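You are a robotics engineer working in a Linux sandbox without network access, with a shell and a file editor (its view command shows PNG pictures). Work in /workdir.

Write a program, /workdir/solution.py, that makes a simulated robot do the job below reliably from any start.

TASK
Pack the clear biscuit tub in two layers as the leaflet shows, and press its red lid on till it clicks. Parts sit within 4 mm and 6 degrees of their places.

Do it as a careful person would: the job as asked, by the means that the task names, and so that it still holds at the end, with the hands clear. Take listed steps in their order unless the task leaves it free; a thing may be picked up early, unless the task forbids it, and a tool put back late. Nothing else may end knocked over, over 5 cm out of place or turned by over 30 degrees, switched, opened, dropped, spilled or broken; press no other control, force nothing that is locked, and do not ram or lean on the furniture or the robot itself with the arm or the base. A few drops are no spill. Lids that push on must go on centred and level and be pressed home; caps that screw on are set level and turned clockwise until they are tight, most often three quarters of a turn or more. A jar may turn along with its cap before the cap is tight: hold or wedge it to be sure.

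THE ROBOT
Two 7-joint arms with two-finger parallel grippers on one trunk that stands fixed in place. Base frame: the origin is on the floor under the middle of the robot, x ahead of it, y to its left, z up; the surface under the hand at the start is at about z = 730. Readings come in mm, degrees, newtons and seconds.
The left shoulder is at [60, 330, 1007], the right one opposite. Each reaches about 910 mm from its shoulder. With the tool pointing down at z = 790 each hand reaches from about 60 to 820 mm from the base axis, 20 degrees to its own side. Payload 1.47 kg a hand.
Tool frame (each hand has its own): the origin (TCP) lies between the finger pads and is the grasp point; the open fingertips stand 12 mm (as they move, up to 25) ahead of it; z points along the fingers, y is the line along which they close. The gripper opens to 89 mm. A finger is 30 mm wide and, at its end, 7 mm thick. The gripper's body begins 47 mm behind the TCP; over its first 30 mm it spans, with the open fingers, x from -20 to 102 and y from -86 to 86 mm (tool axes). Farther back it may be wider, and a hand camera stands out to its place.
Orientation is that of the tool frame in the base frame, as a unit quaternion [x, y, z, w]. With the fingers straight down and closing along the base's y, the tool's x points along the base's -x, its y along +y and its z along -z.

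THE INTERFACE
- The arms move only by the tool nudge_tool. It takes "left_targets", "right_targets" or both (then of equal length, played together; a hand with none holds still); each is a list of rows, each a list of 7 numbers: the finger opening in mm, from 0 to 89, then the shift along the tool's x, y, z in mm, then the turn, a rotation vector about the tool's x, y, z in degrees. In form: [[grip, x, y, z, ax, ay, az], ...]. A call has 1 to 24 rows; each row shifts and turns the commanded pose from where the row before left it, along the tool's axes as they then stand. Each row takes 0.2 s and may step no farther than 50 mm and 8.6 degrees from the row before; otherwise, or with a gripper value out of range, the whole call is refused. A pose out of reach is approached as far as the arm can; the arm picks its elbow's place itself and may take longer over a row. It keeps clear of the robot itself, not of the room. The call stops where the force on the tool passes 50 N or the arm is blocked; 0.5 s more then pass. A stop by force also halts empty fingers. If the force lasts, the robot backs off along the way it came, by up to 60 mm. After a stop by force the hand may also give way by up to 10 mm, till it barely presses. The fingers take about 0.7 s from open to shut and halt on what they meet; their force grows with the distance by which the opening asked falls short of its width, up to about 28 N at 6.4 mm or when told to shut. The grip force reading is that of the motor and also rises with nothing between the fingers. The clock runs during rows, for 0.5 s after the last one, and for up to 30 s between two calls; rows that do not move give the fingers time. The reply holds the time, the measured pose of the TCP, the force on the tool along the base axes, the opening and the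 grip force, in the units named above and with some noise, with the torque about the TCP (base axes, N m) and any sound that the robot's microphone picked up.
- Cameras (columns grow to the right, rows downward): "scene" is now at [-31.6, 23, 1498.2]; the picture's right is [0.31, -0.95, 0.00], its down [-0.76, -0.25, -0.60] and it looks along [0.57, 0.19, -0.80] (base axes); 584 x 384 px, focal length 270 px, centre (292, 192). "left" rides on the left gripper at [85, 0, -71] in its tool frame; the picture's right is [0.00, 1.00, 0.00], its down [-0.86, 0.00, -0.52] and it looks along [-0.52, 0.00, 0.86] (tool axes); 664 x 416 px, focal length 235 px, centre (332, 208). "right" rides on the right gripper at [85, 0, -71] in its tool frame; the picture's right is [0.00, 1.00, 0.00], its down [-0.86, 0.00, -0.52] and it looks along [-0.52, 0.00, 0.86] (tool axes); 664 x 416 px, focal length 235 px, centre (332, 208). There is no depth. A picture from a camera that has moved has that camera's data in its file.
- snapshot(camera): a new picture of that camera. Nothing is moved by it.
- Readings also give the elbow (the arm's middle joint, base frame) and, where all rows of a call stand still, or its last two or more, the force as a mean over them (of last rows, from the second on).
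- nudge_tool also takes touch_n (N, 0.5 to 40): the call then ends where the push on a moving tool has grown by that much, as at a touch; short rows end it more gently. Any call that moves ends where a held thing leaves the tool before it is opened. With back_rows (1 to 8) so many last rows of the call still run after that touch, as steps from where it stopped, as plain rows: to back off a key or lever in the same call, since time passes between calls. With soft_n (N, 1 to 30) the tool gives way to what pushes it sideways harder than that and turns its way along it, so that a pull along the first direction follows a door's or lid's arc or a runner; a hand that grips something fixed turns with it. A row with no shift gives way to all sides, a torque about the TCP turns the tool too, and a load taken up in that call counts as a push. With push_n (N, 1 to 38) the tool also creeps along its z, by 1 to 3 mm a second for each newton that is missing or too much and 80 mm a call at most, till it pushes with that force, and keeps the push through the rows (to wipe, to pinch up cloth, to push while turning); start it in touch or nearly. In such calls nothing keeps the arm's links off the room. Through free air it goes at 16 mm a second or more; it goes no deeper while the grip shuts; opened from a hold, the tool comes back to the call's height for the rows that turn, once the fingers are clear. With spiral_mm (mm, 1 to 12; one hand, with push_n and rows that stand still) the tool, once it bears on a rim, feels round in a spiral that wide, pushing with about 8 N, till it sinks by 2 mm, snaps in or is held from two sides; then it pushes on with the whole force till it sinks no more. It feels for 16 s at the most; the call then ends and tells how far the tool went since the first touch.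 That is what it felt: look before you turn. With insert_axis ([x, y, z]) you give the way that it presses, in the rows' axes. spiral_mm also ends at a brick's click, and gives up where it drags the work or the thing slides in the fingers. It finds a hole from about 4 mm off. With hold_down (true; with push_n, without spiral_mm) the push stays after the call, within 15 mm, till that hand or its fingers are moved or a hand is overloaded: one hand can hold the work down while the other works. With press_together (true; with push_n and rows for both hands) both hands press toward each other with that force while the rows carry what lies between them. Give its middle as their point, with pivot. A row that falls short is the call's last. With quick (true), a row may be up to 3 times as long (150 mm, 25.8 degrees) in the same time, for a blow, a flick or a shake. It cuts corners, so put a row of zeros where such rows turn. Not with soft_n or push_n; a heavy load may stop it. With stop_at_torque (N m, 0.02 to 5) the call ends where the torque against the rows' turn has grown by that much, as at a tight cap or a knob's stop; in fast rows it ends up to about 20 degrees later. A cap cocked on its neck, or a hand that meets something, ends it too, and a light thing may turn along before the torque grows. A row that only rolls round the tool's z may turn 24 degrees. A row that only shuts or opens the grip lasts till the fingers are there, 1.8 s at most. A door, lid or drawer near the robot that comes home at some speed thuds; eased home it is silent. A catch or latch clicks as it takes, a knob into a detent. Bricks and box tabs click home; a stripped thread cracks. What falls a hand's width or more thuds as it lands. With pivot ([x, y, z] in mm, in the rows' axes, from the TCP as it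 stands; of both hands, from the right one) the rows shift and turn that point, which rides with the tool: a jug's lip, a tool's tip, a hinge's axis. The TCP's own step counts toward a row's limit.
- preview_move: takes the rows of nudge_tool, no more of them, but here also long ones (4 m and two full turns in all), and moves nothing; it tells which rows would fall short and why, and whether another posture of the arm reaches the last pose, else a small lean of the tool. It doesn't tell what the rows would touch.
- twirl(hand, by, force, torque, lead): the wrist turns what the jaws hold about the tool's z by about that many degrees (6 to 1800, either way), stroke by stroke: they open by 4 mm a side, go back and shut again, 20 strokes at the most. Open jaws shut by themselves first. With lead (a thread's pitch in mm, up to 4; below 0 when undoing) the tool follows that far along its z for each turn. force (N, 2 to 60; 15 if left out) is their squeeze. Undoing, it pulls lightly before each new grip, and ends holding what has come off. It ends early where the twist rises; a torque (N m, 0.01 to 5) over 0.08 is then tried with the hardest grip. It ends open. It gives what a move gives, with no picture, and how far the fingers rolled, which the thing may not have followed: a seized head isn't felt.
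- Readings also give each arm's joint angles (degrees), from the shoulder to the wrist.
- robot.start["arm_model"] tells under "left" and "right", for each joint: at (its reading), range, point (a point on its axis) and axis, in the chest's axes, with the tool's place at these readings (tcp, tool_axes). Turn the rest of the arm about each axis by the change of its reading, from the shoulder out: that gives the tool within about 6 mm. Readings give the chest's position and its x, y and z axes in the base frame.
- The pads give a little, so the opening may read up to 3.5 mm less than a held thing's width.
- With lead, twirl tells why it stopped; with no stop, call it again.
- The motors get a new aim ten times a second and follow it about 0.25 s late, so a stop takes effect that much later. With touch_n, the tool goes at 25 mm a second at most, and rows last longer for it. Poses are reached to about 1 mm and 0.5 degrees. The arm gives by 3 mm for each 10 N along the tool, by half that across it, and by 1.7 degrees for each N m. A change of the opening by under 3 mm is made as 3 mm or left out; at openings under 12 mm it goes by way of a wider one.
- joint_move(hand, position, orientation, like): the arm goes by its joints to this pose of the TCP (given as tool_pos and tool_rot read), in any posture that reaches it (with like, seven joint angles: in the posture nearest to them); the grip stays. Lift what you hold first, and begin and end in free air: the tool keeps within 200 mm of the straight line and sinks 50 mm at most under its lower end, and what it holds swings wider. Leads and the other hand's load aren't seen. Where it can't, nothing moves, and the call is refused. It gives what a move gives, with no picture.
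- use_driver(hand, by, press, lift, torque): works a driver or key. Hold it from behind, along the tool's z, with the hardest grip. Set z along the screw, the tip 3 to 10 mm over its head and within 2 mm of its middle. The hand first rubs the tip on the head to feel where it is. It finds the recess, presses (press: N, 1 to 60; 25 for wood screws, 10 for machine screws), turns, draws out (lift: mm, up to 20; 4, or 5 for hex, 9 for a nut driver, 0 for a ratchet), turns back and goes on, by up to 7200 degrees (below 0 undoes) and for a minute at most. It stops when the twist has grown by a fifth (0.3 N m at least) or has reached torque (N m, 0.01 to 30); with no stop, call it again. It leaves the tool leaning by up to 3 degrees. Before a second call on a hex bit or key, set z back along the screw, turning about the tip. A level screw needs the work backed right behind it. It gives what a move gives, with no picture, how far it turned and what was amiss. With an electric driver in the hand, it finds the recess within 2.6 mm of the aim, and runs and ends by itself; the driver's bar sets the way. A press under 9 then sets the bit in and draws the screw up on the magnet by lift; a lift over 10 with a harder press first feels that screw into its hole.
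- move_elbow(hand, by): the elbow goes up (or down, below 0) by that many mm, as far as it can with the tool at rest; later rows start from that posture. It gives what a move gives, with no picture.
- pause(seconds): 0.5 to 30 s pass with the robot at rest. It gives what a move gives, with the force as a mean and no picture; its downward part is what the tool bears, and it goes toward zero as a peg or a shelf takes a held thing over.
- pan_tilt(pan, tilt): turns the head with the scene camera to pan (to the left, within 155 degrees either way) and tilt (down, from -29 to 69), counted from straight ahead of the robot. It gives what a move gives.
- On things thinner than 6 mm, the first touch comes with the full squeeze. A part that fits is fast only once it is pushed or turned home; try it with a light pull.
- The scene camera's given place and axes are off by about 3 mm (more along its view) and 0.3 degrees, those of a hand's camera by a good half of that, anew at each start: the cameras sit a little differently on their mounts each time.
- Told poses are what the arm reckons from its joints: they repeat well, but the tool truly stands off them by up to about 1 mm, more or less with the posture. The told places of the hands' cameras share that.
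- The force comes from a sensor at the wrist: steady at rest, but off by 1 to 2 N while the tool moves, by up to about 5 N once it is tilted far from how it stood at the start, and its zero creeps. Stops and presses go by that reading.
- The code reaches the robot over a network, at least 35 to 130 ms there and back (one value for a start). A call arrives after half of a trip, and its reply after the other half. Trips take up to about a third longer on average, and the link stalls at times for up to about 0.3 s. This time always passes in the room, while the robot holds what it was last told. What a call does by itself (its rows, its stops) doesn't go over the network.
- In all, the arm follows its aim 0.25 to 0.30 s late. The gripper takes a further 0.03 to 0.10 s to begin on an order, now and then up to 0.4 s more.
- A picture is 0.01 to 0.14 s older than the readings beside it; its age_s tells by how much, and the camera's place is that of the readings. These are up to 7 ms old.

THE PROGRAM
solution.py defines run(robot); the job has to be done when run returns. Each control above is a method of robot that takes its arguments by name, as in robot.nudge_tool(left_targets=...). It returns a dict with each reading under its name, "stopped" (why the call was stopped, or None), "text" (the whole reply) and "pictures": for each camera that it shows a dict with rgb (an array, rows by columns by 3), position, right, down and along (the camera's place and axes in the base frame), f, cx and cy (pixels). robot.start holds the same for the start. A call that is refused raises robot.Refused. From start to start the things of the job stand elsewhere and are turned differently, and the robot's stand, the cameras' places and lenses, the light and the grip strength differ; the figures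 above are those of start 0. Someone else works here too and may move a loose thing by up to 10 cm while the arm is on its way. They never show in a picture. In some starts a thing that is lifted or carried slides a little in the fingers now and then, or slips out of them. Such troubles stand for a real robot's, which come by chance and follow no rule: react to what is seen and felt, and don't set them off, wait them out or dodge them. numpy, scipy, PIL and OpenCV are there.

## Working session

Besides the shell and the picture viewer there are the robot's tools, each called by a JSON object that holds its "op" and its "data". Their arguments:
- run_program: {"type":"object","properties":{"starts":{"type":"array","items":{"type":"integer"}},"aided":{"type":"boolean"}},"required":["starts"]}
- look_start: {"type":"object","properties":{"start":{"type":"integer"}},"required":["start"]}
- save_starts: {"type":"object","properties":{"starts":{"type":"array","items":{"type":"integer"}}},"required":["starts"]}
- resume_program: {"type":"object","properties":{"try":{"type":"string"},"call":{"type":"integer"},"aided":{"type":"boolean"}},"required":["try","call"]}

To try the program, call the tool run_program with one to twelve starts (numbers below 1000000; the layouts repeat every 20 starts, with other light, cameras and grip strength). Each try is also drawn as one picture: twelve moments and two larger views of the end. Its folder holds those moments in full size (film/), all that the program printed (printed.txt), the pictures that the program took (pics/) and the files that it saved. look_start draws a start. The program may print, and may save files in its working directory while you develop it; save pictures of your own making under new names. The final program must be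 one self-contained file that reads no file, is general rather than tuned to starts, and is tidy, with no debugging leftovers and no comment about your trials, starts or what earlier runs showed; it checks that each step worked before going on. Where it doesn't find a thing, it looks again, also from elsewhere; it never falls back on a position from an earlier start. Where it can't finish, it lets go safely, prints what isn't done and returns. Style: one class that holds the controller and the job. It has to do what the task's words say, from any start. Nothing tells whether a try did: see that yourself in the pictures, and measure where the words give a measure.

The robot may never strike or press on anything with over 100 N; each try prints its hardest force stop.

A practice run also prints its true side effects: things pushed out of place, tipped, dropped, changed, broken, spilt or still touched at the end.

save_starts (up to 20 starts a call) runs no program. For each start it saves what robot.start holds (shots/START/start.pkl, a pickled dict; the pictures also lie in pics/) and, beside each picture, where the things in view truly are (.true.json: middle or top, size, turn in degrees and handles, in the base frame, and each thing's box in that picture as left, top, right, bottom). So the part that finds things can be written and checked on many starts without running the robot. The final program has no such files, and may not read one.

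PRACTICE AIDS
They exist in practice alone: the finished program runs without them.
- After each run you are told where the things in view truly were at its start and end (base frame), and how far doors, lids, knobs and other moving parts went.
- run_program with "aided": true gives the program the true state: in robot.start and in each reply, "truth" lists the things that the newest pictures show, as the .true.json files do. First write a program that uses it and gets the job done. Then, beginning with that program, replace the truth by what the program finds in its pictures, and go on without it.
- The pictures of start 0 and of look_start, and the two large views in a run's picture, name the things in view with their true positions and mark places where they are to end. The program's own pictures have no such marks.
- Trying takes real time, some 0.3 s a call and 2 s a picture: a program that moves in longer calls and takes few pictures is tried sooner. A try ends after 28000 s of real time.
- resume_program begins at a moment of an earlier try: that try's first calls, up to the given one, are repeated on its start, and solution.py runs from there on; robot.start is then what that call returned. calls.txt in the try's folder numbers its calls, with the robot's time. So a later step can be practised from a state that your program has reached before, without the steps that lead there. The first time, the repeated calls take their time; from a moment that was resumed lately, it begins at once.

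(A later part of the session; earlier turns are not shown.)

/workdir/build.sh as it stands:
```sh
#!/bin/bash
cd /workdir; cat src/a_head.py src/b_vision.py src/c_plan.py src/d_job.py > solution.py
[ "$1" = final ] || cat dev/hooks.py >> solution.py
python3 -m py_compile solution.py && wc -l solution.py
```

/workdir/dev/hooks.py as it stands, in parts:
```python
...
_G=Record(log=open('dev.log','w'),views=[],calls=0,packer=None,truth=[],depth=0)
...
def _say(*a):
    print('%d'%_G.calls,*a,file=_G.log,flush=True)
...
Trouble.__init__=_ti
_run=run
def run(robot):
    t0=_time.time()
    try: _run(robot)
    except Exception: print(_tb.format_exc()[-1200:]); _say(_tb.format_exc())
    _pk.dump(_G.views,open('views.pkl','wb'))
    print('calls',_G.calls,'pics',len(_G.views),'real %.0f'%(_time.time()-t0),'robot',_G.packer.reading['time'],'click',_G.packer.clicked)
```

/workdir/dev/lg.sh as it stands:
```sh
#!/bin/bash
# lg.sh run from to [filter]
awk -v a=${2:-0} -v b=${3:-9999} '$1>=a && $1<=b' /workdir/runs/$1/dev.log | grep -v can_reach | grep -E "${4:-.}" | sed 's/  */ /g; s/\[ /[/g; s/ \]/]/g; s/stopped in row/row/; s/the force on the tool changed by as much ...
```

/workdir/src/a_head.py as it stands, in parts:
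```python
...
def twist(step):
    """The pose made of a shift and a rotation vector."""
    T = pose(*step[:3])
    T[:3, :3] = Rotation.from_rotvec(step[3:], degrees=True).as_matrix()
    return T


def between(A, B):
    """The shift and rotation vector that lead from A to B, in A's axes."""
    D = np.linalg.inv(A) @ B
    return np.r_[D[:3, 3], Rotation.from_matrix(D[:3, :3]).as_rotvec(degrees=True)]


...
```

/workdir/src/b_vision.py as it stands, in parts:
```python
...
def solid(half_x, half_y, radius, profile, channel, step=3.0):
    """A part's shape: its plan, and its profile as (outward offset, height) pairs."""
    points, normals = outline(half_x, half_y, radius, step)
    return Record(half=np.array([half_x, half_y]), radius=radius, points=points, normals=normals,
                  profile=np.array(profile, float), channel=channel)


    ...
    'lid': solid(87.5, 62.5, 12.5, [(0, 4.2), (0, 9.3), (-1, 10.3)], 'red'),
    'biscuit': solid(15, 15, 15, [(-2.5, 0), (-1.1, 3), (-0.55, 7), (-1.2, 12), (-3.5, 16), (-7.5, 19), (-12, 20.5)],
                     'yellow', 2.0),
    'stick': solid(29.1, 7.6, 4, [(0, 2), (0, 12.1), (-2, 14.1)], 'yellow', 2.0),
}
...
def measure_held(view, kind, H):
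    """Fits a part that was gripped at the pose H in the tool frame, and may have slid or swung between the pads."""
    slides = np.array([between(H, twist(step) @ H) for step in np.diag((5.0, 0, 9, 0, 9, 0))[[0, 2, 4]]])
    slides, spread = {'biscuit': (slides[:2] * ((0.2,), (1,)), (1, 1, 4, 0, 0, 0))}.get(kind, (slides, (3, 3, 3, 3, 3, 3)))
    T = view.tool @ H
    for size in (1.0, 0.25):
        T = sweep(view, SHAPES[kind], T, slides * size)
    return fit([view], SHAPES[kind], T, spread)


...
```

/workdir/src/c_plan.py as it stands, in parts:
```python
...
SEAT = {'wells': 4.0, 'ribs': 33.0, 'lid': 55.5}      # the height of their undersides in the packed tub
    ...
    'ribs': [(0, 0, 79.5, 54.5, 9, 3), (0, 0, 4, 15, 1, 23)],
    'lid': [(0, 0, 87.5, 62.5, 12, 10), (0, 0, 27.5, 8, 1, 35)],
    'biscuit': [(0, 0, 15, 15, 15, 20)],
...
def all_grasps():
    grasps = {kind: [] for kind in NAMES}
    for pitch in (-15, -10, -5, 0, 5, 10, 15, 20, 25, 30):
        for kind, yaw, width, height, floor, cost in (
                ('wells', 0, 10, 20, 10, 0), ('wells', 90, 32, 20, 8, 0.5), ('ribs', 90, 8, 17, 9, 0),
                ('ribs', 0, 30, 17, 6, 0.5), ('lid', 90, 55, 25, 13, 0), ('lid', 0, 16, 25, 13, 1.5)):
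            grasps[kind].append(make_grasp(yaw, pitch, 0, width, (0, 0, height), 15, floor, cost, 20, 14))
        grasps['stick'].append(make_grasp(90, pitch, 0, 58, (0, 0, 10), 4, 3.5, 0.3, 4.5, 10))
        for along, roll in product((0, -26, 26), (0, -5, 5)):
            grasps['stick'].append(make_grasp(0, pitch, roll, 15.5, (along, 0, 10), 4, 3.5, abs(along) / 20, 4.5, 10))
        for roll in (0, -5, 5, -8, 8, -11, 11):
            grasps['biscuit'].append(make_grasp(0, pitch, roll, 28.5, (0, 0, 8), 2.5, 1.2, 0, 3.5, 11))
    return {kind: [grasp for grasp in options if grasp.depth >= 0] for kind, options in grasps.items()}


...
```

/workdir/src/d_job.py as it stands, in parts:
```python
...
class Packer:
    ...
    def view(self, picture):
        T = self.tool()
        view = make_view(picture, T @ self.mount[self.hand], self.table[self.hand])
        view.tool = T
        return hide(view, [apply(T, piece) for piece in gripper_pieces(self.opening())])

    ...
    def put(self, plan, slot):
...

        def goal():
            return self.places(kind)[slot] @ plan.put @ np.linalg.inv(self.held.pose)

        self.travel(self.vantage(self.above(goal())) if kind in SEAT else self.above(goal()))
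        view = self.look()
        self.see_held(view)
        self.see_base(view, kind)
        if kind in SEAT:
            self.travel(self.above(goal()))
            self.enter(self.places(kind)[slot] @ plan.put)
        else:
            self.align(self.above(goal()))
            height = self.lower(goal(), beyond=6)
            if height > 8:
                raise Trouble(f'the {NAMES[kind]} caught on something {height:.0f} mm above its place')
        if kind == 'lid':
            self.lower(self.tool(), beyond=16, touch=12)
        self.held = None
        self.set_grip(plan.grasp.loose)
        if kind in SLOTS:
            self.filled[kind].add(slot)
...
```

```bash
cd /workdir && python3 - <<'E'
s=open('src/b_vision.py').read()
s=s.replace("[(-2.5, 0), (-1.1, 3), (-0.55, 7), (-1.2, 12), (-3.5, 16), (-7.5, 19), (-12, 20.5)]","[(-1.8, 0), (-0.9, 3), (-0.5, 7), (-1.3, 12), (-3.7, 16), (-7.5, 19.2), (-12, 21)]")
s=s.replace("solid(29.1, 7.6, 4, [(0, 2), (0, 12.1), (-2, 14.1)]","solid(29.1, 7.5, 4, [(0, 0), (0, 11.4), (-2, 14)]")
old=s[s.index("    slides = np.array([between(H, twist"):s.index("    T = view.tool @ H")]
new='''    if kind in SEAT:
        slides = np.array([between(H, twist(step) @ H) for step in np.diag((5.0, 0, 9, 0, 9, 0))[[0, 2, 4]]])
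        spread = (3, 3, 3, 3, 3, 3)
    else:
        slides, spread = np.array([(0, 0, 9.0, 0, 0, 0)]), (0.6, 0.6, 4, 0, 0, 0 if kind == 'biscuit' else 2)
'''
s=s.replace(old,new)
open('src/b_vision.py','w').write(s)
s=open('src/c_plan.py').read()
s=s.replace("('lid', 90, 55, 25, 13, 0)","('lid', 90, 60, 25, 13, 0)").replace("(0, 0, 27.5, 8, 1, 35)","(0, 0, 30, 8, 1, 35)")
open('src/c_plan.py','w').write(s)
s=open('dev/hooks.py').read()
s=s.replace("_run=run\n","""_run=run
class _Proxy:
    def __init__(s,r): s._r=r
    def __getattr__(s,n): return getattr(s._r,n)
    def preview_move(s,**k):
        r=s._r.preview_move(**k); _G.calls+=1
        if 'fall short' in r['text']: _say('  preview',len(list(k.values())[0]),r['text'][:260])
        return r
""").replace("try: _run(robot)","try: _run(_Proxy(robot))")
open('dev/hooks.py','w').write(s)
E
./build.sh
```

```text
1053 solution.py
```

{"op": "run_program", "data": {"starts": [2,4,5], "aided": true}}

```text
start 2: the program ran to its end; ended at 100 s after 71 calls; force stops 0; side effects: none; picture: runs/018_start2/film.png
truly, at the start (base frame, mm): biscuit tub middle [627.0, 113.0, 761.0], turned 93.0 degrees; well insert middle [484.0, 310.0, 744.0], turned -92.0 degrees; ribbed insert middle [637.0, 340.0, 741.0], turned -104.0 degrees; pineapple biscuit middle [542.0, -80.0, 745.0], turned 88.0 degrees; pineapple biscuit middle [540.0, -139.0, 745.0], turned 128.0 degrees; pineapple biscuit middle [539.0, -198.0, 745.0], turned 168.0 degrees; pineapple biscuit middle [483.0, -78.0, 745.0], turned -152.0 degrees; pineapple biscuit middle [482.0, -137.0, 745.0], turned -112.0 degrees; pineapple biscuit middle [480.0, -196.0, 745.0], turned -72.0 degrees; cheese stick middle [488.0, 178.0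, 741.0], turned -81.0 degrees; cheese stick middle [491.0, 131.0, 741.0], turned -90.0 degrees; cheese stick middle [494.0, 85.0, 741.0], turned -83.0 degrees; cheese stick middle [497.0, 38.0, 741.0], turned -92.0 degrees; tub lid middle [660.0, -105.0, 747.0], turned -90.0 degrees; biscuit sheet middle [511.0, -138.0, 734.0], turned -92.0 degrees; cheese stick sheet middle [493.0, 108.0, 734.0], turned -86.0 degrees
truly, at the end (base frame, mm): biscuit tub middle [627.0, 112.0, 761.0], turned 93.0 degrees; well insert middle [627.0, 112.0, 748.0], turned -87.0 degrees; ribbed insert middle [637.0, 340.0, 741.0], turned -104.0 degrees; pineapple biscuit middle [653.0, 163.0, 748.0], turned 130.0 degrees; pineapple biscuit middle [540.0, -139.0, 745.0], turned 128.0 degrees; pineapple biscuit middle [539.0, -198.0, 745.0], turned 168.0 degrees; pineapple biscuit middle [657.0, 62.0, 748.0], turned -155.0 degrees; pineapple biscuit middle [482.0, -137.0, 745.0], turned -112.0 degrees; pineapple biscuit middle [480.0, -196.0, 745.0], turned -72.0 degrees; cheese stick middle [488.0, 178.0, 741.0], turned -81.0 degrees; cheese stick middle [491.0, 131.0, 741.0], turned -90.0 degrees; cheese stick middle [494.0, 85.0, 741.0], turned -83.0 degrees; cheese stick middle [497.0, 38.0, 741.0], turned -92.0 degrees; tub lid middle [660.0, -105.0, 747.0], turned -90.0 degrees; biscuit sheet middle [511.0, -138.0, 734.0], turned -92.0 degrees; chilled dough roll middle [487.0, -595.0, 759.0], turned 90.0 degrees
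T 62 no arm can bring the pineapple biscuit to its place
Not done: no arm can bring the pineapple biscuit to its place
calls 71 pics 20 real 74 robot 100.3 click False

start 4: the program ran to its end; ended at 345 s after 225 calls; force stops 0; side effects: none; picture: runs/018_start4/film.png
truly, at the start (base frame, mm): biscuit tub middle [580.0, 49.0, 761.0], turned -75.0 degrees; well insert middle [446.0, 277.0, 744.0], turned -83.0 degrees; ribbed insert middle [593.0, 300.0, 741.0], turned -99.0 degrees; pineapple biscuit middle [478.0, -100.0, 745.0], turned 91.0 degrees; pineapple biscuit middle [479.0, -159.0, 745.0], turned 131.0 degrees; pineapple biscuit middle [480.0, -218.0, 745.0], turned 171.0 degrees; pineapple biscuit middle [419.0, -101.0, 745.0], turned -149.0 degrees; pineapple biscuit middle [420.0, -160.0, 745.0], turned -109.0 degrees; pineapple biscuit middle [422.0, -219.0, 745.0], turned -69.0 degrees; cheese stick middle [431.0, 125.0, 741.0], turned -82.0 degrees; cheese stick middle [434.0, 78.0, 741.0], turned -91.0 degrees; cheese stick middle [436.0, 31.0, 741.0], turned -84.0 degrees; cheese stick middle [439.0, -16.0, 741.0], turned -93.0 degrees; tub lid middle [660.0, -283.0, 747.0], turned -167.0 degrees; biscuit sheet middle [450.0, -160.0, 734.0], turned -89.0 degrees; leaflet middle [779.0, 70.0, 863.0], turned -90.0 degrees
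truly, at the end (base frame, mm): biscuit tub middle [580.0, 51.0, 761.0], turned -75.0 degrees; well insert middle [580.0, 50.0, 748.0], turned -75.0 degrees; ribbed insert middle [580.0, 50.0, 774.0], turned 106.0 degrees; cheese stick middle [587.0, 26.0, 773.0], turned -74.0 degrees; cheese stick middle [564.0, 103.0, 773.0], turned -75.0 degrees; cheese stick middle [574.0, 72.0, 773.0], turned -74.0 degrees; cheese stick middle [596.0, -4.0, 773.0], turned -74.0 degrees; tub lid middle [580.0, 51.0, 803.0], turned -75.0 degrees; measuring cup middle [359.0, 537.0, 750.0], turned -84.0 degrees; measuring cup middle [487.0, 535.0, 750.0], turned -90.0 degrees; six-sided end ring middle [435.0, -530.0, 738.0], turned -90.0 degrees; chilled dough roll middle [437.0, -645.0, 759.0], turned 90.0 degrees; measuring cup middle [442.0, 632.0, 750.0], turned -102.0 degrees; measuring cup middle [315.0, 633.0, 750.0], turned -96.0 degrees; plunger knob middle [522.0, -530.0, 744.0], turned 90.0 degrees; barrel cap middle [500.0, -435.0, 737.0], turned 90.0 degrees
calls 225 pics 58 real 252 robot 344.7 click False

start 5: the program ran to its end; ended at 159 s after 110 calls; force stops 0; side effects: none; picture: runs/018_start5/film.png
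truly, at the start (base frame, mm): biscuit tub middle [642.0, 141.0, 761.0], turned -83.0 degrees; well insert middle [502.0, 367.0, 744.0], turned -94.0 degrees; ribbed insert middle [642.0, 360.0, 741.0], turned -88.0 degrees; pineapple biscuit middle [534.0, -42.0, 745.0], turned 95.0 degrees; pineapple biscuit middle [539.0, -101.0, 745.0], turned 135.0 degrees; pineapple biscuit middle [544.0, -160.0, 745.0], turned 175.0 degrees; pineapple biscuit middle [476.0, -47.0, 745.0], turned -145.0 degrees; pineapple biscuit middle [481.0, -106.0, 745.0], turned -105.0 degrees; pineapple biscuit middle [485.0, -165.0, 745.0], turned -65.0 degrees; cheese stick middle [475.0, 193.0, 741.0], turned -85.0 degrees; cheese stick middle [474.0, 146.0, 741.0], turned -94.0 degrees; cheese stick middle [474.0, 99.0, 741.0], turned -87.0 degrees; cheese stick middle [474.0, 52.0, 741.0], turned -96.0 degrees; tub lid middle [660.0, -105.0, 747.0], turned -90.0 degrees; cheese stick sheet middle [474.0, 122.0, 734.0], turned -90.0 degrees; biscuit sheet middle [510.0, -103.0, 734.0], turned -85.0 degrees
truly, at the end (base frame, mm): biscuit tub middle [643.0, 141.0, 761.0], turned -83.0 degrees; well insert middle [644.0, 140.0, 748.0], turned -83.0 degrees; ribbed insert middle [642.0, 360.0, 741.0], turned -88.0 degrees; pineapple biscuit middle [668.0, 193.0, 748.0], turned 137.0 degrees; pineapple biscuit middle [678.0, 93.0, 748.0], turned 111.0 degrees; pineapple biscuit middle [544.0, -160.0, 745.0], turned 175.0 degrees; pineapple biscuit middle [672.0, 144.0, 748.0], turned -144.0 degrees; pineapple biscuit middle [610.0, 186.0, 748.0], turned 37.0 degrees; pineapple biscuit middle [485.0, -165.0, 745.0], turned -65.0 degrees; cheese stick middle [475.0, 193.0, 741.0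], turned -85.0 degrees; cheese stick middle [474.0, 146.0, 741.0], turned -94.0 degrees; cheese stick middle [474.0, 99.0, 741.0], turned -87.0 degrees; cheese stick middle [474.0, 52.0, 741.0], turned -96.0 degrees; tub lid middle [660.0, -105.0, 747.0], turned -90.0 degrees; cheese stick sheet middle [474.0, 122.0, 734.0], turned -90.0 degrees; chilled dough roll middle [487.0, -595.0, 759.0], turned 90.0 degrees
T 101 no arm can bring the pineapple biscuit to its place
Not done: no arm can bring the pineapple biscuit to its place
calls 110 pics 29 real 117 robot 158.7 click False
```

```bash
cd /workdir; wc -l src/*.py dev/hooks.py; grep preview runs/018_start2/dev.log | cut -c1-400 | tail -20; echo; grep preview runs/018_start5/dev.log | cut -c1-400 | tail; dev/lg.sh 018_start4 205 300 | cut -c1-300
```

```text
  122 src/a_head.py
  298 src/b_vision.py
  171 src/c_plan.py
  389 src/d_job.py
   73 dev/hooks.py
 1053 total
29   preview 6 left hand would fall short: row 2, 3, 4 (row 2: joint 1 at its end (1 is at the shoulder); short by 7.0 mm and 3.0 degrees; another posture of the arm reaches the last pose)
59   preview 5 left hand would fall short: row 1, 2, 3, 4 (row 1: joint 1 at its end (1 is at the shoulder); short by 60.0 mm and 2.0 degrees; another posture of the arm reaches the last pose)
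60   preview 5 left hand would fall short: row 1, 2, 3, 4 (row 1: joint 1 at its end (1 is at the shoulder); short by 72.0 mm and 3.0 degrees; another posture of the arm reaches the last pose)
61   preview 5 left hand would fall short: row 1, 2, 3, 4 (row 1: joint 1 at its end (1 is at the shoulder); short by 48.0 mm and 1.0 degrees; another posture of the arm reaches the last pose)
62   preview 7 left hand would fall short: row 2, 3, 4, 5, 6 (row 2: joint 1 at its end (1 is at the shoulder); short by 63.0 mm and 18.0 degrees; another posture of the arm reaches the last pose)

31   preview 6 left hand would fall short: row 2, 3, 4 (row 2: joint 1 at its end (1 is at the shoulder); short by 18.0 mm and 8.0 degrees; another posture of the arm reaches the last pose)
52   preview 6 left hand would fall short: row 1, 2, 3 (row 1: joint 1 at its end (1 is at the shoulder); short by 8.0 mm and 1.0 degrees; another posture of the arm reaches the last pose)
96   preview 6 left hand would fall short: row 2, 3, 4 (row 2: joint 1 at its end (1 is at the shoulder); short by 47.0 mm and 10.0 degrees; another posture of the arm reaches the last pose)
97   preview 6 left hand would fall short: row 2, 3, 4 (row 2: joint 1 at its end (1 is at the shoulder); short by 40.0 mm and 11.0 degrees; another posture of the arm reaches the last pose)
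98   preview 6 left hand would fall short: row 2, 3, 4 (row 2: joint 1 at its end (1 is at the shoulder); short by 44.0 mm and 8.0 degrees; another posture of the arm reaches the last pose)
99   preview 6 left hand would fall short: row 2, 3, 4 (row 2: joint 1 at its end (1 is at the shoulder); short by 46.0 mm and 14.0 degrees; another posture of the arm reaches the last pose)
100   preview 6 left hand would fall short: row 2, 3, 4 (row 2: joint 1 at its end (1 is at the shoulder); short by 32.0 mm and 10.0 degrees; another posture of the arm reaches the last pose)
101   preview 6 left hand would fall short: row 2, 3, 4, 5 (row 2: joint 1 at its end (1 is at the shoulder); short by 47.0 mm and 8.0 degrees; another posture of the arm reaches the last pose)
205 snap 52 l [585.6 25.5 825.9] [106.3 -0.3 0.]
205 fit ribs 1 [579.8 48. 763.3] y-74.1 t0.0 sh 0.82 vis 0.68 dbt 0.15 ERR [0.8 -1. 0.3] -0.1 tilt 0
207 choose_plan == lid [660.1 -283.8 729.8] right w60 take [-76.9 -0. 0.] put [15.7 -0. 0.] cost 1.2
209 snap 53 r [659.8 -283.3 830.3] [-77.1 -0.2 0.]
209 fit lid 1 [660.2 -283.1 730.2] y13.3 t0.0 sh 1.00 vis 0.88 dbt 0.10 ERR [0.2 -0.1 0.2] 0.3 tilt 0
210 align [-0.1 0.3 -0.2 -0. 0.3 0.1]
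211 snap 54 r [659.9 -283.1 787.9] [-76.6 0.3 -0.]
211 fit lid 2 [660.2 -283.1 730.1] y13.3 t0.0 sh 0.96 vis 0.85 dbt 0.08 ERR [0.2 -0.1 0.1] 0.3 tilt 0
211 fit lid 1 [660. -282.7 730.1] y13.2 t0.0 sh 0.95 vis 0.81 dbt 0.08 ERR [0. 0.3 0.1] 0.2 tilt 0
211 align [-0. 0.3 1.9 -0. 0.3 0.1]
212 lower h 0.4 xy [0. -0.3] F [0.1, 0.0, -0.1] M [-0.01, 0.01, -0.03]
213 set_grip 40.0 -> 60.1 27.7
215 snap 55 r [608.2 78.7 865.] [15.6 -0.1 0.]
215 fit lid 1 [607.4 78.4 830.6] y-74.5 t0.3 sh 0.84 vis 0.80 dbt 0.49 ERR [-0.6 0.4 0.6] 0.5 tilt 0
215 see_held [0.8 -0.1 34.4]
215 fit tub 1 [578.4 49.4 729.8] y-74.2 t0.0 sh 0.87 vis 0.44 dbt 0.19 ERR [-0.6 0.4 -0.2] -0.2 tilt 0
217 align [0.1 -0.1 -0.7 -0.3 0. 0.1]
218 snap 56 r [579.4 50. 830.7] [16. -0.3 -0.5]
218 fit lid 1 [578.6 49.1 796.4] y-74.1 t0.2 sh 0.92 vis 0.80 dbt 0.47 ERR [-1.4 -0.9 0.4] -0.1 tilt 0
218 see_held [0.8 -0.3 34.4]
219 align [-0.1 0.2 0.2 -0.2 0.1 0.1]
220 ! [579.5 50.3 820.2] F [-0.2, 0.4, 0.2] M [-0.07, -0.09, -0.01] open 60.1 row 7 (right hand): touch
220 lower h 0.4 xy [0.2 0.1] F [-0.2, 0.4, 0.2] M [-0.07, -0.09, -0.01]
221 ! [580.3 51.2 820.] F [-0.3, -0.3, 0.5] M [-0.02, -0.05, -0.03] open 60.1 row 7 (right hand): touch
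221 lower h -0.2 xy [0.8 0.9] F [-0.3, -0.3, 0.5] M [-0.02, -0.05, -0.03]
222 set_grip 65.0 -> 65.2 0.1
224 snap 57 r [579.2 50.8 854.2] [15.6 -0.6 0.2]
224 fit lid 1 [579.4 51. 785.5] y-74.5 t0.0 sh 0.97 vis 0.82 dbt 0.09 ERR [-0.6 -0. 0.5] 0.5 tilt 0
```

```bash
cd /workdir; cat src/a_head.py src/b_vision.py
```

```text
"""Packs the biscuit tub in two layers and presses its lid on.

Units are mm, degrees and newtons. A pose is a 4x4 matrix in the base frame. A part's own frame has its
origin under its middle, x along its long side and z up.
"""
from functools import lru_cache
from itertools import combinations, product
from types import SimpleNamespace as Record

import cv2
import numpy as np
from scipy.spatial.transform import Rotation

TABLE = 730.0


# ---------------------------------------------------------------- geometry

def pose(x=0.0, y=0.0, z=0.0, yaw=0.0):
    c, s = np.cos(np.radians(yaw)), np.sin(np.radians(yaw))
    return np.array([[c, -s, 0, x], [s, c, 0, y], [0, 0, 1, z], [0, 0, 0, 1.0]])


def twist(step):
    """The pose made of a shift and a rotation vector."""
    T = pose(*step[:3])
    T[:3, :3] = Rotation.from_rotvec(step[3:], degrees=True).as_matrix()
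    return T


def between(A, B):
    """The shift and rotation vector that lead from A to B, in A's axes."""
    D = np.linalg.inv(A) @ B
    return np.r_[D[:3, 3], Rotation.from_matrix(D[:3, :3]).as_rotvec(degrees=True)]


def apply(T, points):
    return np.asarray(points, float) @ T[:3, :3].T + T[:3, 3]


def shifted(T, x=0.0, y=0.0, z=0.0):
    return pose(x, y, z) @ T


def yaw_of(T):
    return np.degrees(np.arctan2(T[1, 0], T[0, 0]))


def tilt_of(T):
    return np.degrees(np.arccos(np.clip(abs(T[2, 2]), 0, 1)))


def wrap(angle, period=360.0):
    return (angle + period / 2) % period - period / 2


def hand_pose(point, yaw=0.0, pitch=0.0, roll=0.0):
    """Fingers down. With all angles zero they close along y and the camera is on the robot's side."""
    T = pose(*point)
    T[:3, :3] = Rotation.from_euler('ZYX', [yaw, -pitch, roll], degrees=True).as_matrix() @ np.diag([-1.0, 1, -1])
    return T


def hand_angles(T):
    return Rotation.from_matrix(T[:3, :3] * (-1, 1, -1)).as_euler('ZYX', degrees=True) * (1, -1, 1)


def outline(half_x, half_y, radius, step):
    """Points and outward normals round a rectangle with rounded corners."""
    points, normals = [], []
    core = np.array([half_x - radius, half_y - radius])
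    for side, sign in enumerate(((1, 1), (-1, 1), (-1, -1), (1, -1))):
        count = max(1, round(np.pi / 2 * radius / step))
        for angle in np.pi / 2 * (side + (np.arange(count) + 0.5) / count):
            normals.append([np.cos(angle), np.sin(angle)])
            points.append(core * sign + radius * np.array(normals[-1]))
        normal = np.round([-np.sin(np.pi / 2 * side), np.cos(np.pi / 2 * side)])
        along, half = np.array([-normal[1], normal[0]]), core[side % 2]
        count = round(2 * half / step)
        for k in range(count):
            normals.append(normal)
            points.append(normal * (half_x, half_y) + along * half * ((2 * k + 1) / count - 1))
    return np.c_[points, np.zeros(len(points))], np.c_[normals, np.zeros(len(points))]


def box(xs, ys, zs):
    return np.array(list(product(xs, ys, zs)), float)


# ---------------------------------------------------------------- the gripper

def tip_lead(opening):
    """How far the fingertips stand ahead of the TCP."""
    return np.sqrt(55.0 ** 2 - (opening / 2 - 9.0) ** 2) - 30.0


def gripper_pieces(opening):
    """Corners of the convex pieces of the fingers and the gripper's body, in the tool frame."""
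    face, tip = opening / 2, tip_lead(opening)
    elbow = min(face + 48, 86)
    link = [(face + 14, tip - 40), (face + 25.5, tip - 52), (elbow, tip - 68), (elbow, -70), (face, tip - 50), (5, -60)]
    finger = [box((-15, 15), (face, face + 7), (tip - 39, tip)),
              box((-8.5, 8.5), (face + 7, face + 13.7), (tip - 41, tip - 7)),
              box((-14, 14), (face, face + 16), (tip - 50, tip - 39)),
              np.array([(x, y, z) for x in (-8, 8) for y, z in link]),
              np.array([(x, y, z) for x in (-19, 19) for y, z in ((face + 2, tip - 48), (face + 13, tip - 48),
                                                                  (3, -50), (20, -60))])]
    body = np.r_[box((-20, 20), (-53, 53), (-47,)), box((-37, 37), (-53, 53), (-56, -65))]
    return finger + [piece * (1, -1, 1) for piece in finger] + [body]


@lru_cache(maxsize=None)
def gripper_cloud(opening):
    """Points all over the fingers, the body, the camera and the wrist, in the tool frame."""
    points = [box((88,), (-19, 0, 19), (-61,)), box((104,), (-19, 0, 19), (-83,)), box((65,), (-19, 19), (-63,)),
              box((-45, 45), (-45, 45), (-110, -180, -250))]
    for piece in gripper_pieces(opening):
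        spacing = 4 if piece[:, 2].max() > -25 else 8
        points += [np.linspace(a, b, int(np.linalg.norm(a - b) / spacing) + 2) for a, b in combinations(piece, 2)]
    points = np.concatenate(points)
    return points[np.unique(np.round(points / 2), axis=0, return_index=True)[1]]


# ---------------------------------------------------------------- pictures

# The hand camera's nominal place in the tool frame; its x is the picture's right and its z the line of sight.
MOUNT = np.array([[0, -0.8559, -0.5171, 85.2], [1, 0, 0, 0], [0, -0.5171, 0.8559, -70.3], [0, 0, 0, 1]])


def table_colour(rgb):
    """The colour of the table, which is the greenest large area in view."""
    pixels = cv2.blur(rgb.astype(np.float32), (5, 5))[::3, ::3].reshape(-1, 3) + 1
    pixels = pixels[pixels[:, 1] > 70]
    hue = np.log(pixels[:, [0, 2]] / pixels[:, [1]])
    low, high = np.percentile(hue[:, 0], (4, 12))
    chosen = (hue[:, 0] >= low) & (hue[:, 0] <= high)
    for _ in range(5):
        chosen = np.linalg.norm(hue - np.median(hue[chosen], axis=0), axis=1) < 0.03
    return np.median(pixels[chosen], axis=0)


def make_view(picture, camera, table):
    """A picture in units of the table's colour, with its camera's pose and its colour channels."""
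    image = picture['rgb'].astype(np.float32) / table.astype(np.float32)
    soft = cv2.GaussianBlur(image, (0, 0), 1.2) + 0.02
    warm, blue = np.log(soft[..., 0] / soft[..., 1]), np.log(soft[..., 2] / soft[..., 1])
    bare = (abs(warm) < 0.055) & (abs(blue) < 0.07) & (soft[..., 1] > 0.35)
    level = np.median(soft[..., 1][bare]) if bare.mean() > 0.03 else 1.0
    r, g, b = cv2.split(image / level)
    light = soft[..., 1] / level
    tints = [cv2.GaussianBlur(np.log((channel + 0.05) / (g + 0.05)), (0, 0), 0.8) for channel in (r, b)]
    return Record(
        camera=camera, f=picture['f'], centre=np.array([picture['cx'], picture['cy']]) - 0.5,
        seen=np.ones(r.shape, np.uint8), warm=warm, blue=blue, light=light,
        channels={'yellow': (r + g) / 2 - b, 'red': r + b - 2 * g, 'white': b, 'orange': r - 1.38 * g,
                  'dark': -np.maximum(r, g), 'rim': -np.hypot(tints[0] - 0.16, tints[1]),
                  'bright': np.log((r + 2 * g + b) / 4 + 0.05)},
        areas={'table': bare,
               'glass': (abs(warm - 0.02) < 0.09) & (abs(blue) < 0.07) & (light > 0.4) & (light < 1.35),
               'yellow': (blue < -0.45) & (warm > 0.2) & (warm < 0.75) & (light > 0.25),
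               'red': (warm > 0.6) & (blue > -0.25),
               'white': (warm > 0.06) & (warm < 0.2) & (abs(blue) < 0.1) & (light > 0.95)})


def project(view, points):
    local = (np.asarray(points, float) - view.camera[:3, 3]) @ view.camera[:3, :3]
    return view.centre + view.f * local[..., :2] / np.maximum(local[..., 2:], 1.0)


def on_plane(view, pixels, height):
    """Where the rays through these pixels meet a level plane."""
    slopes = (np.asarray(pixels, float) - view.centre) / view.f
    rays = np.concatenate([slopes, np.ones_like(slopes[..., :1])], -1) @ view.camera[:3, :3].T
    eye = view.camera[:3, 3]
    return eye + rays * ((height - eye[2]) / np.minimum(rays[..., 2:], -1e-3))


def sample(image, pixels):
    grid = np.asarray(pixels, np.float32)
    flat = grid if grid.ndim == 3 else grid.reshape(1, -1, 2)
    return cv2.remap(image.astype(np.float32, copy=False), flat, None, cv2.INTER_LINEAR).reshape(grid.shape[:-1])


def hide(view, pieces, margin=3):
    """A copy of the view in which what lies behind these convex pieces counts as unseen."""
    cover = np.zeros_like(view.seen)
    for piece in pieces:
        cv2.fillConvexPoly(cover, cv2.convexHull(np.round(project(view, piece)).astype(np.int32)), 1)
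    cover = cv2.dilate(cover, np.ones((2 * margin + 1,) * 2, np.uint8))
    return Record(**{**vars(view), 'seen': view.seen & (1 - cover)})


# ---------------------------------------------------------------- fitting outlines

def contour(shape, T, eye):
    """The points of a shape that form its outline as seen from the eye, with their normals, in its own frame."""
    if shape.profile is None:
        return shape.points, shape.normals
    eye = apply(np.linalg.inv(T), eye)
    inward = np.sum((eye - shape.points) * shape.normals, axis=1)
    angles = np.arctan2(shape.profile[:, 0] - inward[:, None], eye[2] - shape.profile[:, 1])
    chosen = shape.profile[np.argmax(angles, axis=1)]
    points = shape.points + shape.normals * chosen[:, :1] + np.outer(chosen[:, 1], (0, 0, 1))
    # Seen at a flat angle, the tub's far rim is lost among reflections.
    keep = angles.max(axis=1) < np.radians(38 if shape.channel == 'rim' else 180)
    return points[keep], shape.normals[keep]


def probe(view, shape, T, reach):
    """Edge strength across the outline, within reach pixels, and how the outline moves with the pose."""
    points, normals = contour(shape, T, view.camera[:3, 3])
    tangents = getattr(shape, 'tangents', np.cross((0, 0, 1), normals))
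    pixels = project(view, apply(T, points))
    along = project(view, apply(T, points + 0.1 * tangents)) - pixels
    along /= np.linalg.norm(along, axis=1, keepdims=True) + 1e-9
    across = along[:, ::-1] * (1, -1)
    across *= np.sign(np.sum(across * (project(view, apply(T, points + 0.1 * normals)) - pixels), axis=1))[:, None]
    motion = np.stack([np.sum((project(view, apply(T @ twist(step), points)) - pixels) * across, axis=1) / 0.01
                       for step in 0.01 * np.eye(6)], axis=1)
    offsets = np.arange(-reach, reach + 0.1, 0.25)
    grid = pixels[:, None] + offsets[:, None] * across[:, None]

    def at(channel, shift):
        return np.mean([sample(view.channels[channel], grid + shift * across[:, None] + k * along[:, None])
                        for k in (-2, 0, 2)], axis=0)

    def line(channel, width, contrast):
        middle, inside, outside = at(channel, 0) / contrast, at(channel, -width) / contrast, at(channel, width) / contrast
        rise = np.minimum(middle - (inside + outside) / 2, 2 * (middle - np.maximum(inside, outside)) + 0.5)
        return 2 * np.tanh(rise / 2)

    if shape.channel == 'rim':
        strength = 0.7 * (line('rim', 3.5, 0.015) + line('bright', 2.0, 0.05))
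    else:
        strength = sum(at(shape.channel, -k) - at(shape.channel, k) for k in (0.5, 1.5)) / 0.3
    seen = sample(view.seen, grid) > 0.99
    return Record(offsets=offsets, strength=strength * seen, motion=motion, seen=seen[:, len(offsets) // 2],
                  points=points, normals=normals)


def sweep(view, shape, T, motions):
    """The pose near T whose outline lies on the strongest edges; each of the motions is tried up to its full size either way."""
    edges = probe(view, shape, T, 0)
    if not edges.seen.any():
        return T
    travels = abs(edges.motion[edges.seen] @ np.transpose(motions)).max(axis=0)
    steps = np.array(list(product(*[np.linspace(-1, 1, 2 * min(int(np.ceil(travel)), 12) + 1) * (travel > 0)
                                    for travel in travels]))) @ motions
    moves = steps @ edges.motion.T
    edges = probe(view, shape, T, min(np.ceil(abs(moves[:, edges.seen]).max()) + 1, 70))
    columns = np.clip(np.round((moves - edges.offsets[0]) * 4), 0, len(edges.offsets) - 1).astype(int)
    support = cv2.dilate(np.tanh(np.maximum(edges.strength, 0) / 2), np.ones((1, 5), np.uint8))
    votes = support[np.arange(len(support)), columns].sum(axis=1)
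    return T @ twist(steps[np.argmax(votes - 0.1 * np.linalg.norm(steps, axis=1))])


def fit(views, shape, T, spread):
    """Moves the pose T until the shape's outline lies on the edges in these views.

    spread is the doubt in each of the six degrees of freedom. The result holds the pose, the share of the visible
    outline that has an edge, and the doubt that remains.
    """
    start, prior = T, np.diag(1 / np.square(np.maximum(spread, 1e-3)))
    for reach in (4, 3, 2, 2):
        probes = [probe(view, shape, T, reach) for view in views]
        offsets = probes[0].offsets
        strength, motion, seen = (np.concatenate([getattr(edges, name) for edges in probes])
                                  for name in ('strength', 'motion', 'seen'))
        peak = np.argmax(strength * np.exp(-0.5 * (offsets / reach) ** 2), axis=1)
        near = abs(offsets - offsets[peak][:, None]) <= 1.5
        top = (strength * near).max(axis=1)
        hump = np.maximum(strength - 0.75 * top[:, None], 0) * near
        error = hump @ offsets / (hump.sum(axis=1) + 1e-9)
        found = seen & (top > 0.4) & (abs(error) < reach - 0.3)
        step, known = np.zeros(6), between(start, T)
        for width in (reach, reach / 2, 0.7, 0.5, 0.5):
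            left = error - motion @ step
            weight = found * np.minimum(top, 1) / (1 + (left / width) ** 2) ** 2
            normal = (motion.T * weight) @ motion + prior
            step = np.linalg.solve(normal, (motion.T * weight) @ error - prior @ known)
        T = T @ twist(step)
    good = found & (abs(left) < 1.0)
    return Record(pose=T, share=np.sum(good * np.minimum(top, 1)) / max(seen.sum(), 1), visible=seen.mean(),
                  doubt=np.sqrt(np.diag(np.linalg.inv(normal))), dbg=(probes, left, found))


def solid(half_x, half_y, radius, profile, channel, step=3.0):
    """A part's shape: its plan, and its profile as (outward offset, height) pairs."""
    points, normals = outline(half_x, half_y, radius, step)
    return Record(half=np.array([half_x, half_y]), radius=radius, points=points, normals=normals,
                  profile=np.array(profile, float), channel=channel)


SHAPES = {
    'tub': solid(82.5, 57.5, 9, [(0, 60.3)], 'rim'),
    'wells': solid(79.4, 54.4, 9.5, [(0, 0.5), (0, 1.7)], 'yellow'),
    'ribs': solid(79.3, 54.3, 9.5, [(0, 1.4), (0, 2.2)], 'white'),
    'lid': solid(87.5, 62.5, 12.5, [(0, 4.2), (0, 9.3), (-1, 10.3)], 'red'),
    'biscuit': solid(15, 15, 15, [(-1.8, 0), (-0.9, 3), (-0.5, 7), (-1.3, 12), (-3.7, 16), (-7.5, 19.2), (-12, 21)],
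                     'yellow', 2.0),
    'stick': solid(29.1, 7.5, 4, [(0, 0), (0, 11.4), (-2, 14)], 'yellow', 2.0),
}


def finger_edges(opening):
    """Straight edges of the open fingers that stand out against what lies behind them, in the camera's nominal frame."""
    face, tip = opening / 2, tip_lead(opening)
    edges = [((-14.5, face, tip - 33), (-14.5, face, tip - 5), (0, -1, 0)),
             ((-10, face, tip - 0.5), (11, face, tip - 0.5), (0, -1, 0)),
             ((15, face + 3, tip), (15, face + 6, tip), (0, 0, 1)),
             ((15, face + 7.8, tip - 9), (15, face + 7.8, tip - 2), (0, 1, 0)),
             ((8.5, face + 13.7, tip - 30), (8.5, face + 13.7, tip - 10), (0, 1, 0))]
    rows = []
    for side, (start, end, normal) in product((1, -1), np.array(edges, float)):
        rows += [np.array([point, (end - start) / np.linalg.norm(end - start), normal]) * (1, side, 1)
                 for point in np.linspace(start, end, 10)]
    points, tangents, normals = np.swapaxes(rows, 0, 1)
    return Record(points=apply(np.linalg.inv(MOUNT), points), tangents=tangents @ MOUNT[:3, :3],
                  normals=normals @ MOUNT[:3, :3], profile=None, channel='dark')


def find_mount(pictures, opening, table):
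    """Where a hand's camera truly sits, from where it sees its own open fingers, or None."""
    brightest = {**pictures[0], 'rgb': np.max([picture['rgb'] for picture in pictures], axis=0)}
    view, shape = make_view(brightest, np.eye(4), table), finger_edges(opening)
    result = fit([view], shape, sweep(view, shape, np.eye(4), 5.5 * np.eye(3, 6)), (10, 10, 10, 0.1, 0.1, 0.5))
    return pose(-0.25) @ MOUNT @ np.linalg.inv(result.pose) if result.share > 0.8 else None


# ---------------------------------------------------------------- searching

def plan_distance(points, half, radius=0.0):
    """Signed distance in plan from a rectangle with rounded corners."""
    gap = abs(np.asarray(points, float)[..., :2]) - np.asarray(half) + radius
    return np.linalg.norm(np.maximum(gap, 0), axis=-1) + np.minimum(gap.max(axis=-1), 0) - radius


def candidates(views, kind, height, centre, span):
    """Level poses at which the pictures have a patch of about the part's colour and plan, the likeliest first."""
    shape = SHAPES[kind]
    cell = 3.0 if shape.half[0] > 50 else 2.0
    xs, ys = (np.arange(c - s, c + s, cell) for c, s in zip(centre, span))

    def from_above(layer, rise):
        points = np.stack(np.meshgrid(xs, ys, height + rise, indexing='ij'), axis=-1)[:, :, 0]
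        total, count = 0.0, 0.0
        for view in views:
            pixels = project(view, points)
            total = total + sample(cv2.blur(layer(view) * view.seen.astype(np.float32), (2, 2)), pixels)
            count = count + sample(view.seen, pixels)
        return total / np.maximum(count, 1.0)

    def greyness(view):
        return np.clip(view.warm / 0.03, -1, 1.5) * view.areas['glass']

    def ridges(view):
        rim = view.channels['rim']
        ridge = np.clip((rim - cv2.GaussianBlur(rim, (0, 0), 2.5)) / 0.005, -1.5, 1.5)
        return ridge * cv2.erode(view.areas['glass'].astype(np.uint8), np.ones((7, 7), np.uint8))

    if kind == 'tub':
        terms = [(from_above(lambda view: greyness(view) - ~view.areas['glass'] * 1.0, 4), -99, -4, 0.5),
                 (from_above(greyness, 4), 4, 14, -0.5), (from_above(ridges, 60), -2, 2, 1.0)]
    else:
        rise = shape.profile[:, 1].mean()
        own = from_above(lambda view: view.areas[shape.channel], rise)
        other = from_above(lambda view: ~view.areas[shape.channel], rise)
        terms = [(own - other, -99, -2, 1.0), (own, 5, 12, -1.0)]
        if shape.half[0] > 50:
            terms.append((from_above(lambda view: view.areas['table'], 0), 5, 12, 0.3))
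    size = int((np.linalg.norm(shape.half) + 15) / cell)
    stencil = np.stack(np.meshgrid(*[cell * np.arange(-size, size + 1)] * 2, 0.0, indexing='ij'), axis=-1)[:, :, 0]
    yaws = [0.0] if kind == 'biscuit' else np.arange(0, 180, 3.0 if kind == 'tub' else 6.0)
    scores = []
    for yaw in yaws:
        distance = plan_distance(apply(pose(yaw=-yaw), stencil), shape.half, shape.radius)
        bands = [((distance > low) & (distance < high)).astype(np.float32) for _, low, high, _ in terms]
        scores.append(sum(weight * cv2.filter2D(layer, -1, band / band.sum(), borderType=cv2.BORDER_CONSTANT)
                          for (layer, _, _, weight), band in zip(terms, bands)))
    best, turned = np.max(scores, axis=0), np.argmax(scores, axis=0)
    peaks = np.argwhere((best == cv2.dilate(best, np.ones((11, 11), np.uint8))) & (best > 0.3))
    peaks = sorted(peaks, key=lambda peak: -best[tuple(peak)])[:6 if shape.half[0] > 50 else 24]
    return [pose(xs[i], ys[j], height, yaws[turned[i, j]]) for i, j in peaks]


def measure(view, kind, T, shift=6.0, turn=4.0):
    """Fits a part that stands level near the pose T."""
    turn = 0.0 if kind == 'biscuit' else turn * (2 if kind == 'stick' else 1)
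    spread = np.array([shift, shift, 0.7, 0, 0, turn])
    return fit([view], SHAPES[kind], sweep(view, SHAPES[kind], T, np.diag(spread)[[0, 1, 5]]), spread)


def measure_held(view, kind, H):
    """Fits a part that was gripped at the pose H in the tool frame, and may have slid or swung between the pads."""
    if kind in SEAT:
        slides = np.array([between(H, twist(step) @ H) for step in np.diag((5.0, 0, 9, 0, 9, 0))[[0, 2, 4]]])
        spread = (3, 3, 3, 3, 3, 3)
    else:
        slides, spread = np.array([(0, 0, 9.0, 0, 0, 0)]), (0.6, 0.6, 4, 0, 0, 0 if kind == 'biscuit' else 2)
    T = view.tool @ H
    for size in (1.0, 0.25):
        T = sweep(view, SHAPES[kind], T, slides * size)
    return fit([view], SHAPES[kind], T, spread)


def convincing(result, share=0.62):
    return result.share > share and result.visible > 0.3 and result.doubt[:2].max() < 1.2


def locate(views, kind, height, centre, span):
    """The parts of a kind that stand at this height within span of the centre, the best fit first."""
    found = []
    for guess in candidates(views, kind, height, centre, span):
        results = [result for result in (measure(view, kind, guess, 12.0 if kind == 'tub' else 6.0) for view in views)
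                   if convincing(result, 0.72)]
        if results:
            found.append(min(results, key=lambda result: result.doubt[:2].max()))
    found.sort(key=lambda result: -result.share)
    return [result for k, result in enumerate(found)
            if all(np.linalg.norm(result.pose[:2, 3] - other.pose[:2, 3]) > 14 for other in found[:k])]
```

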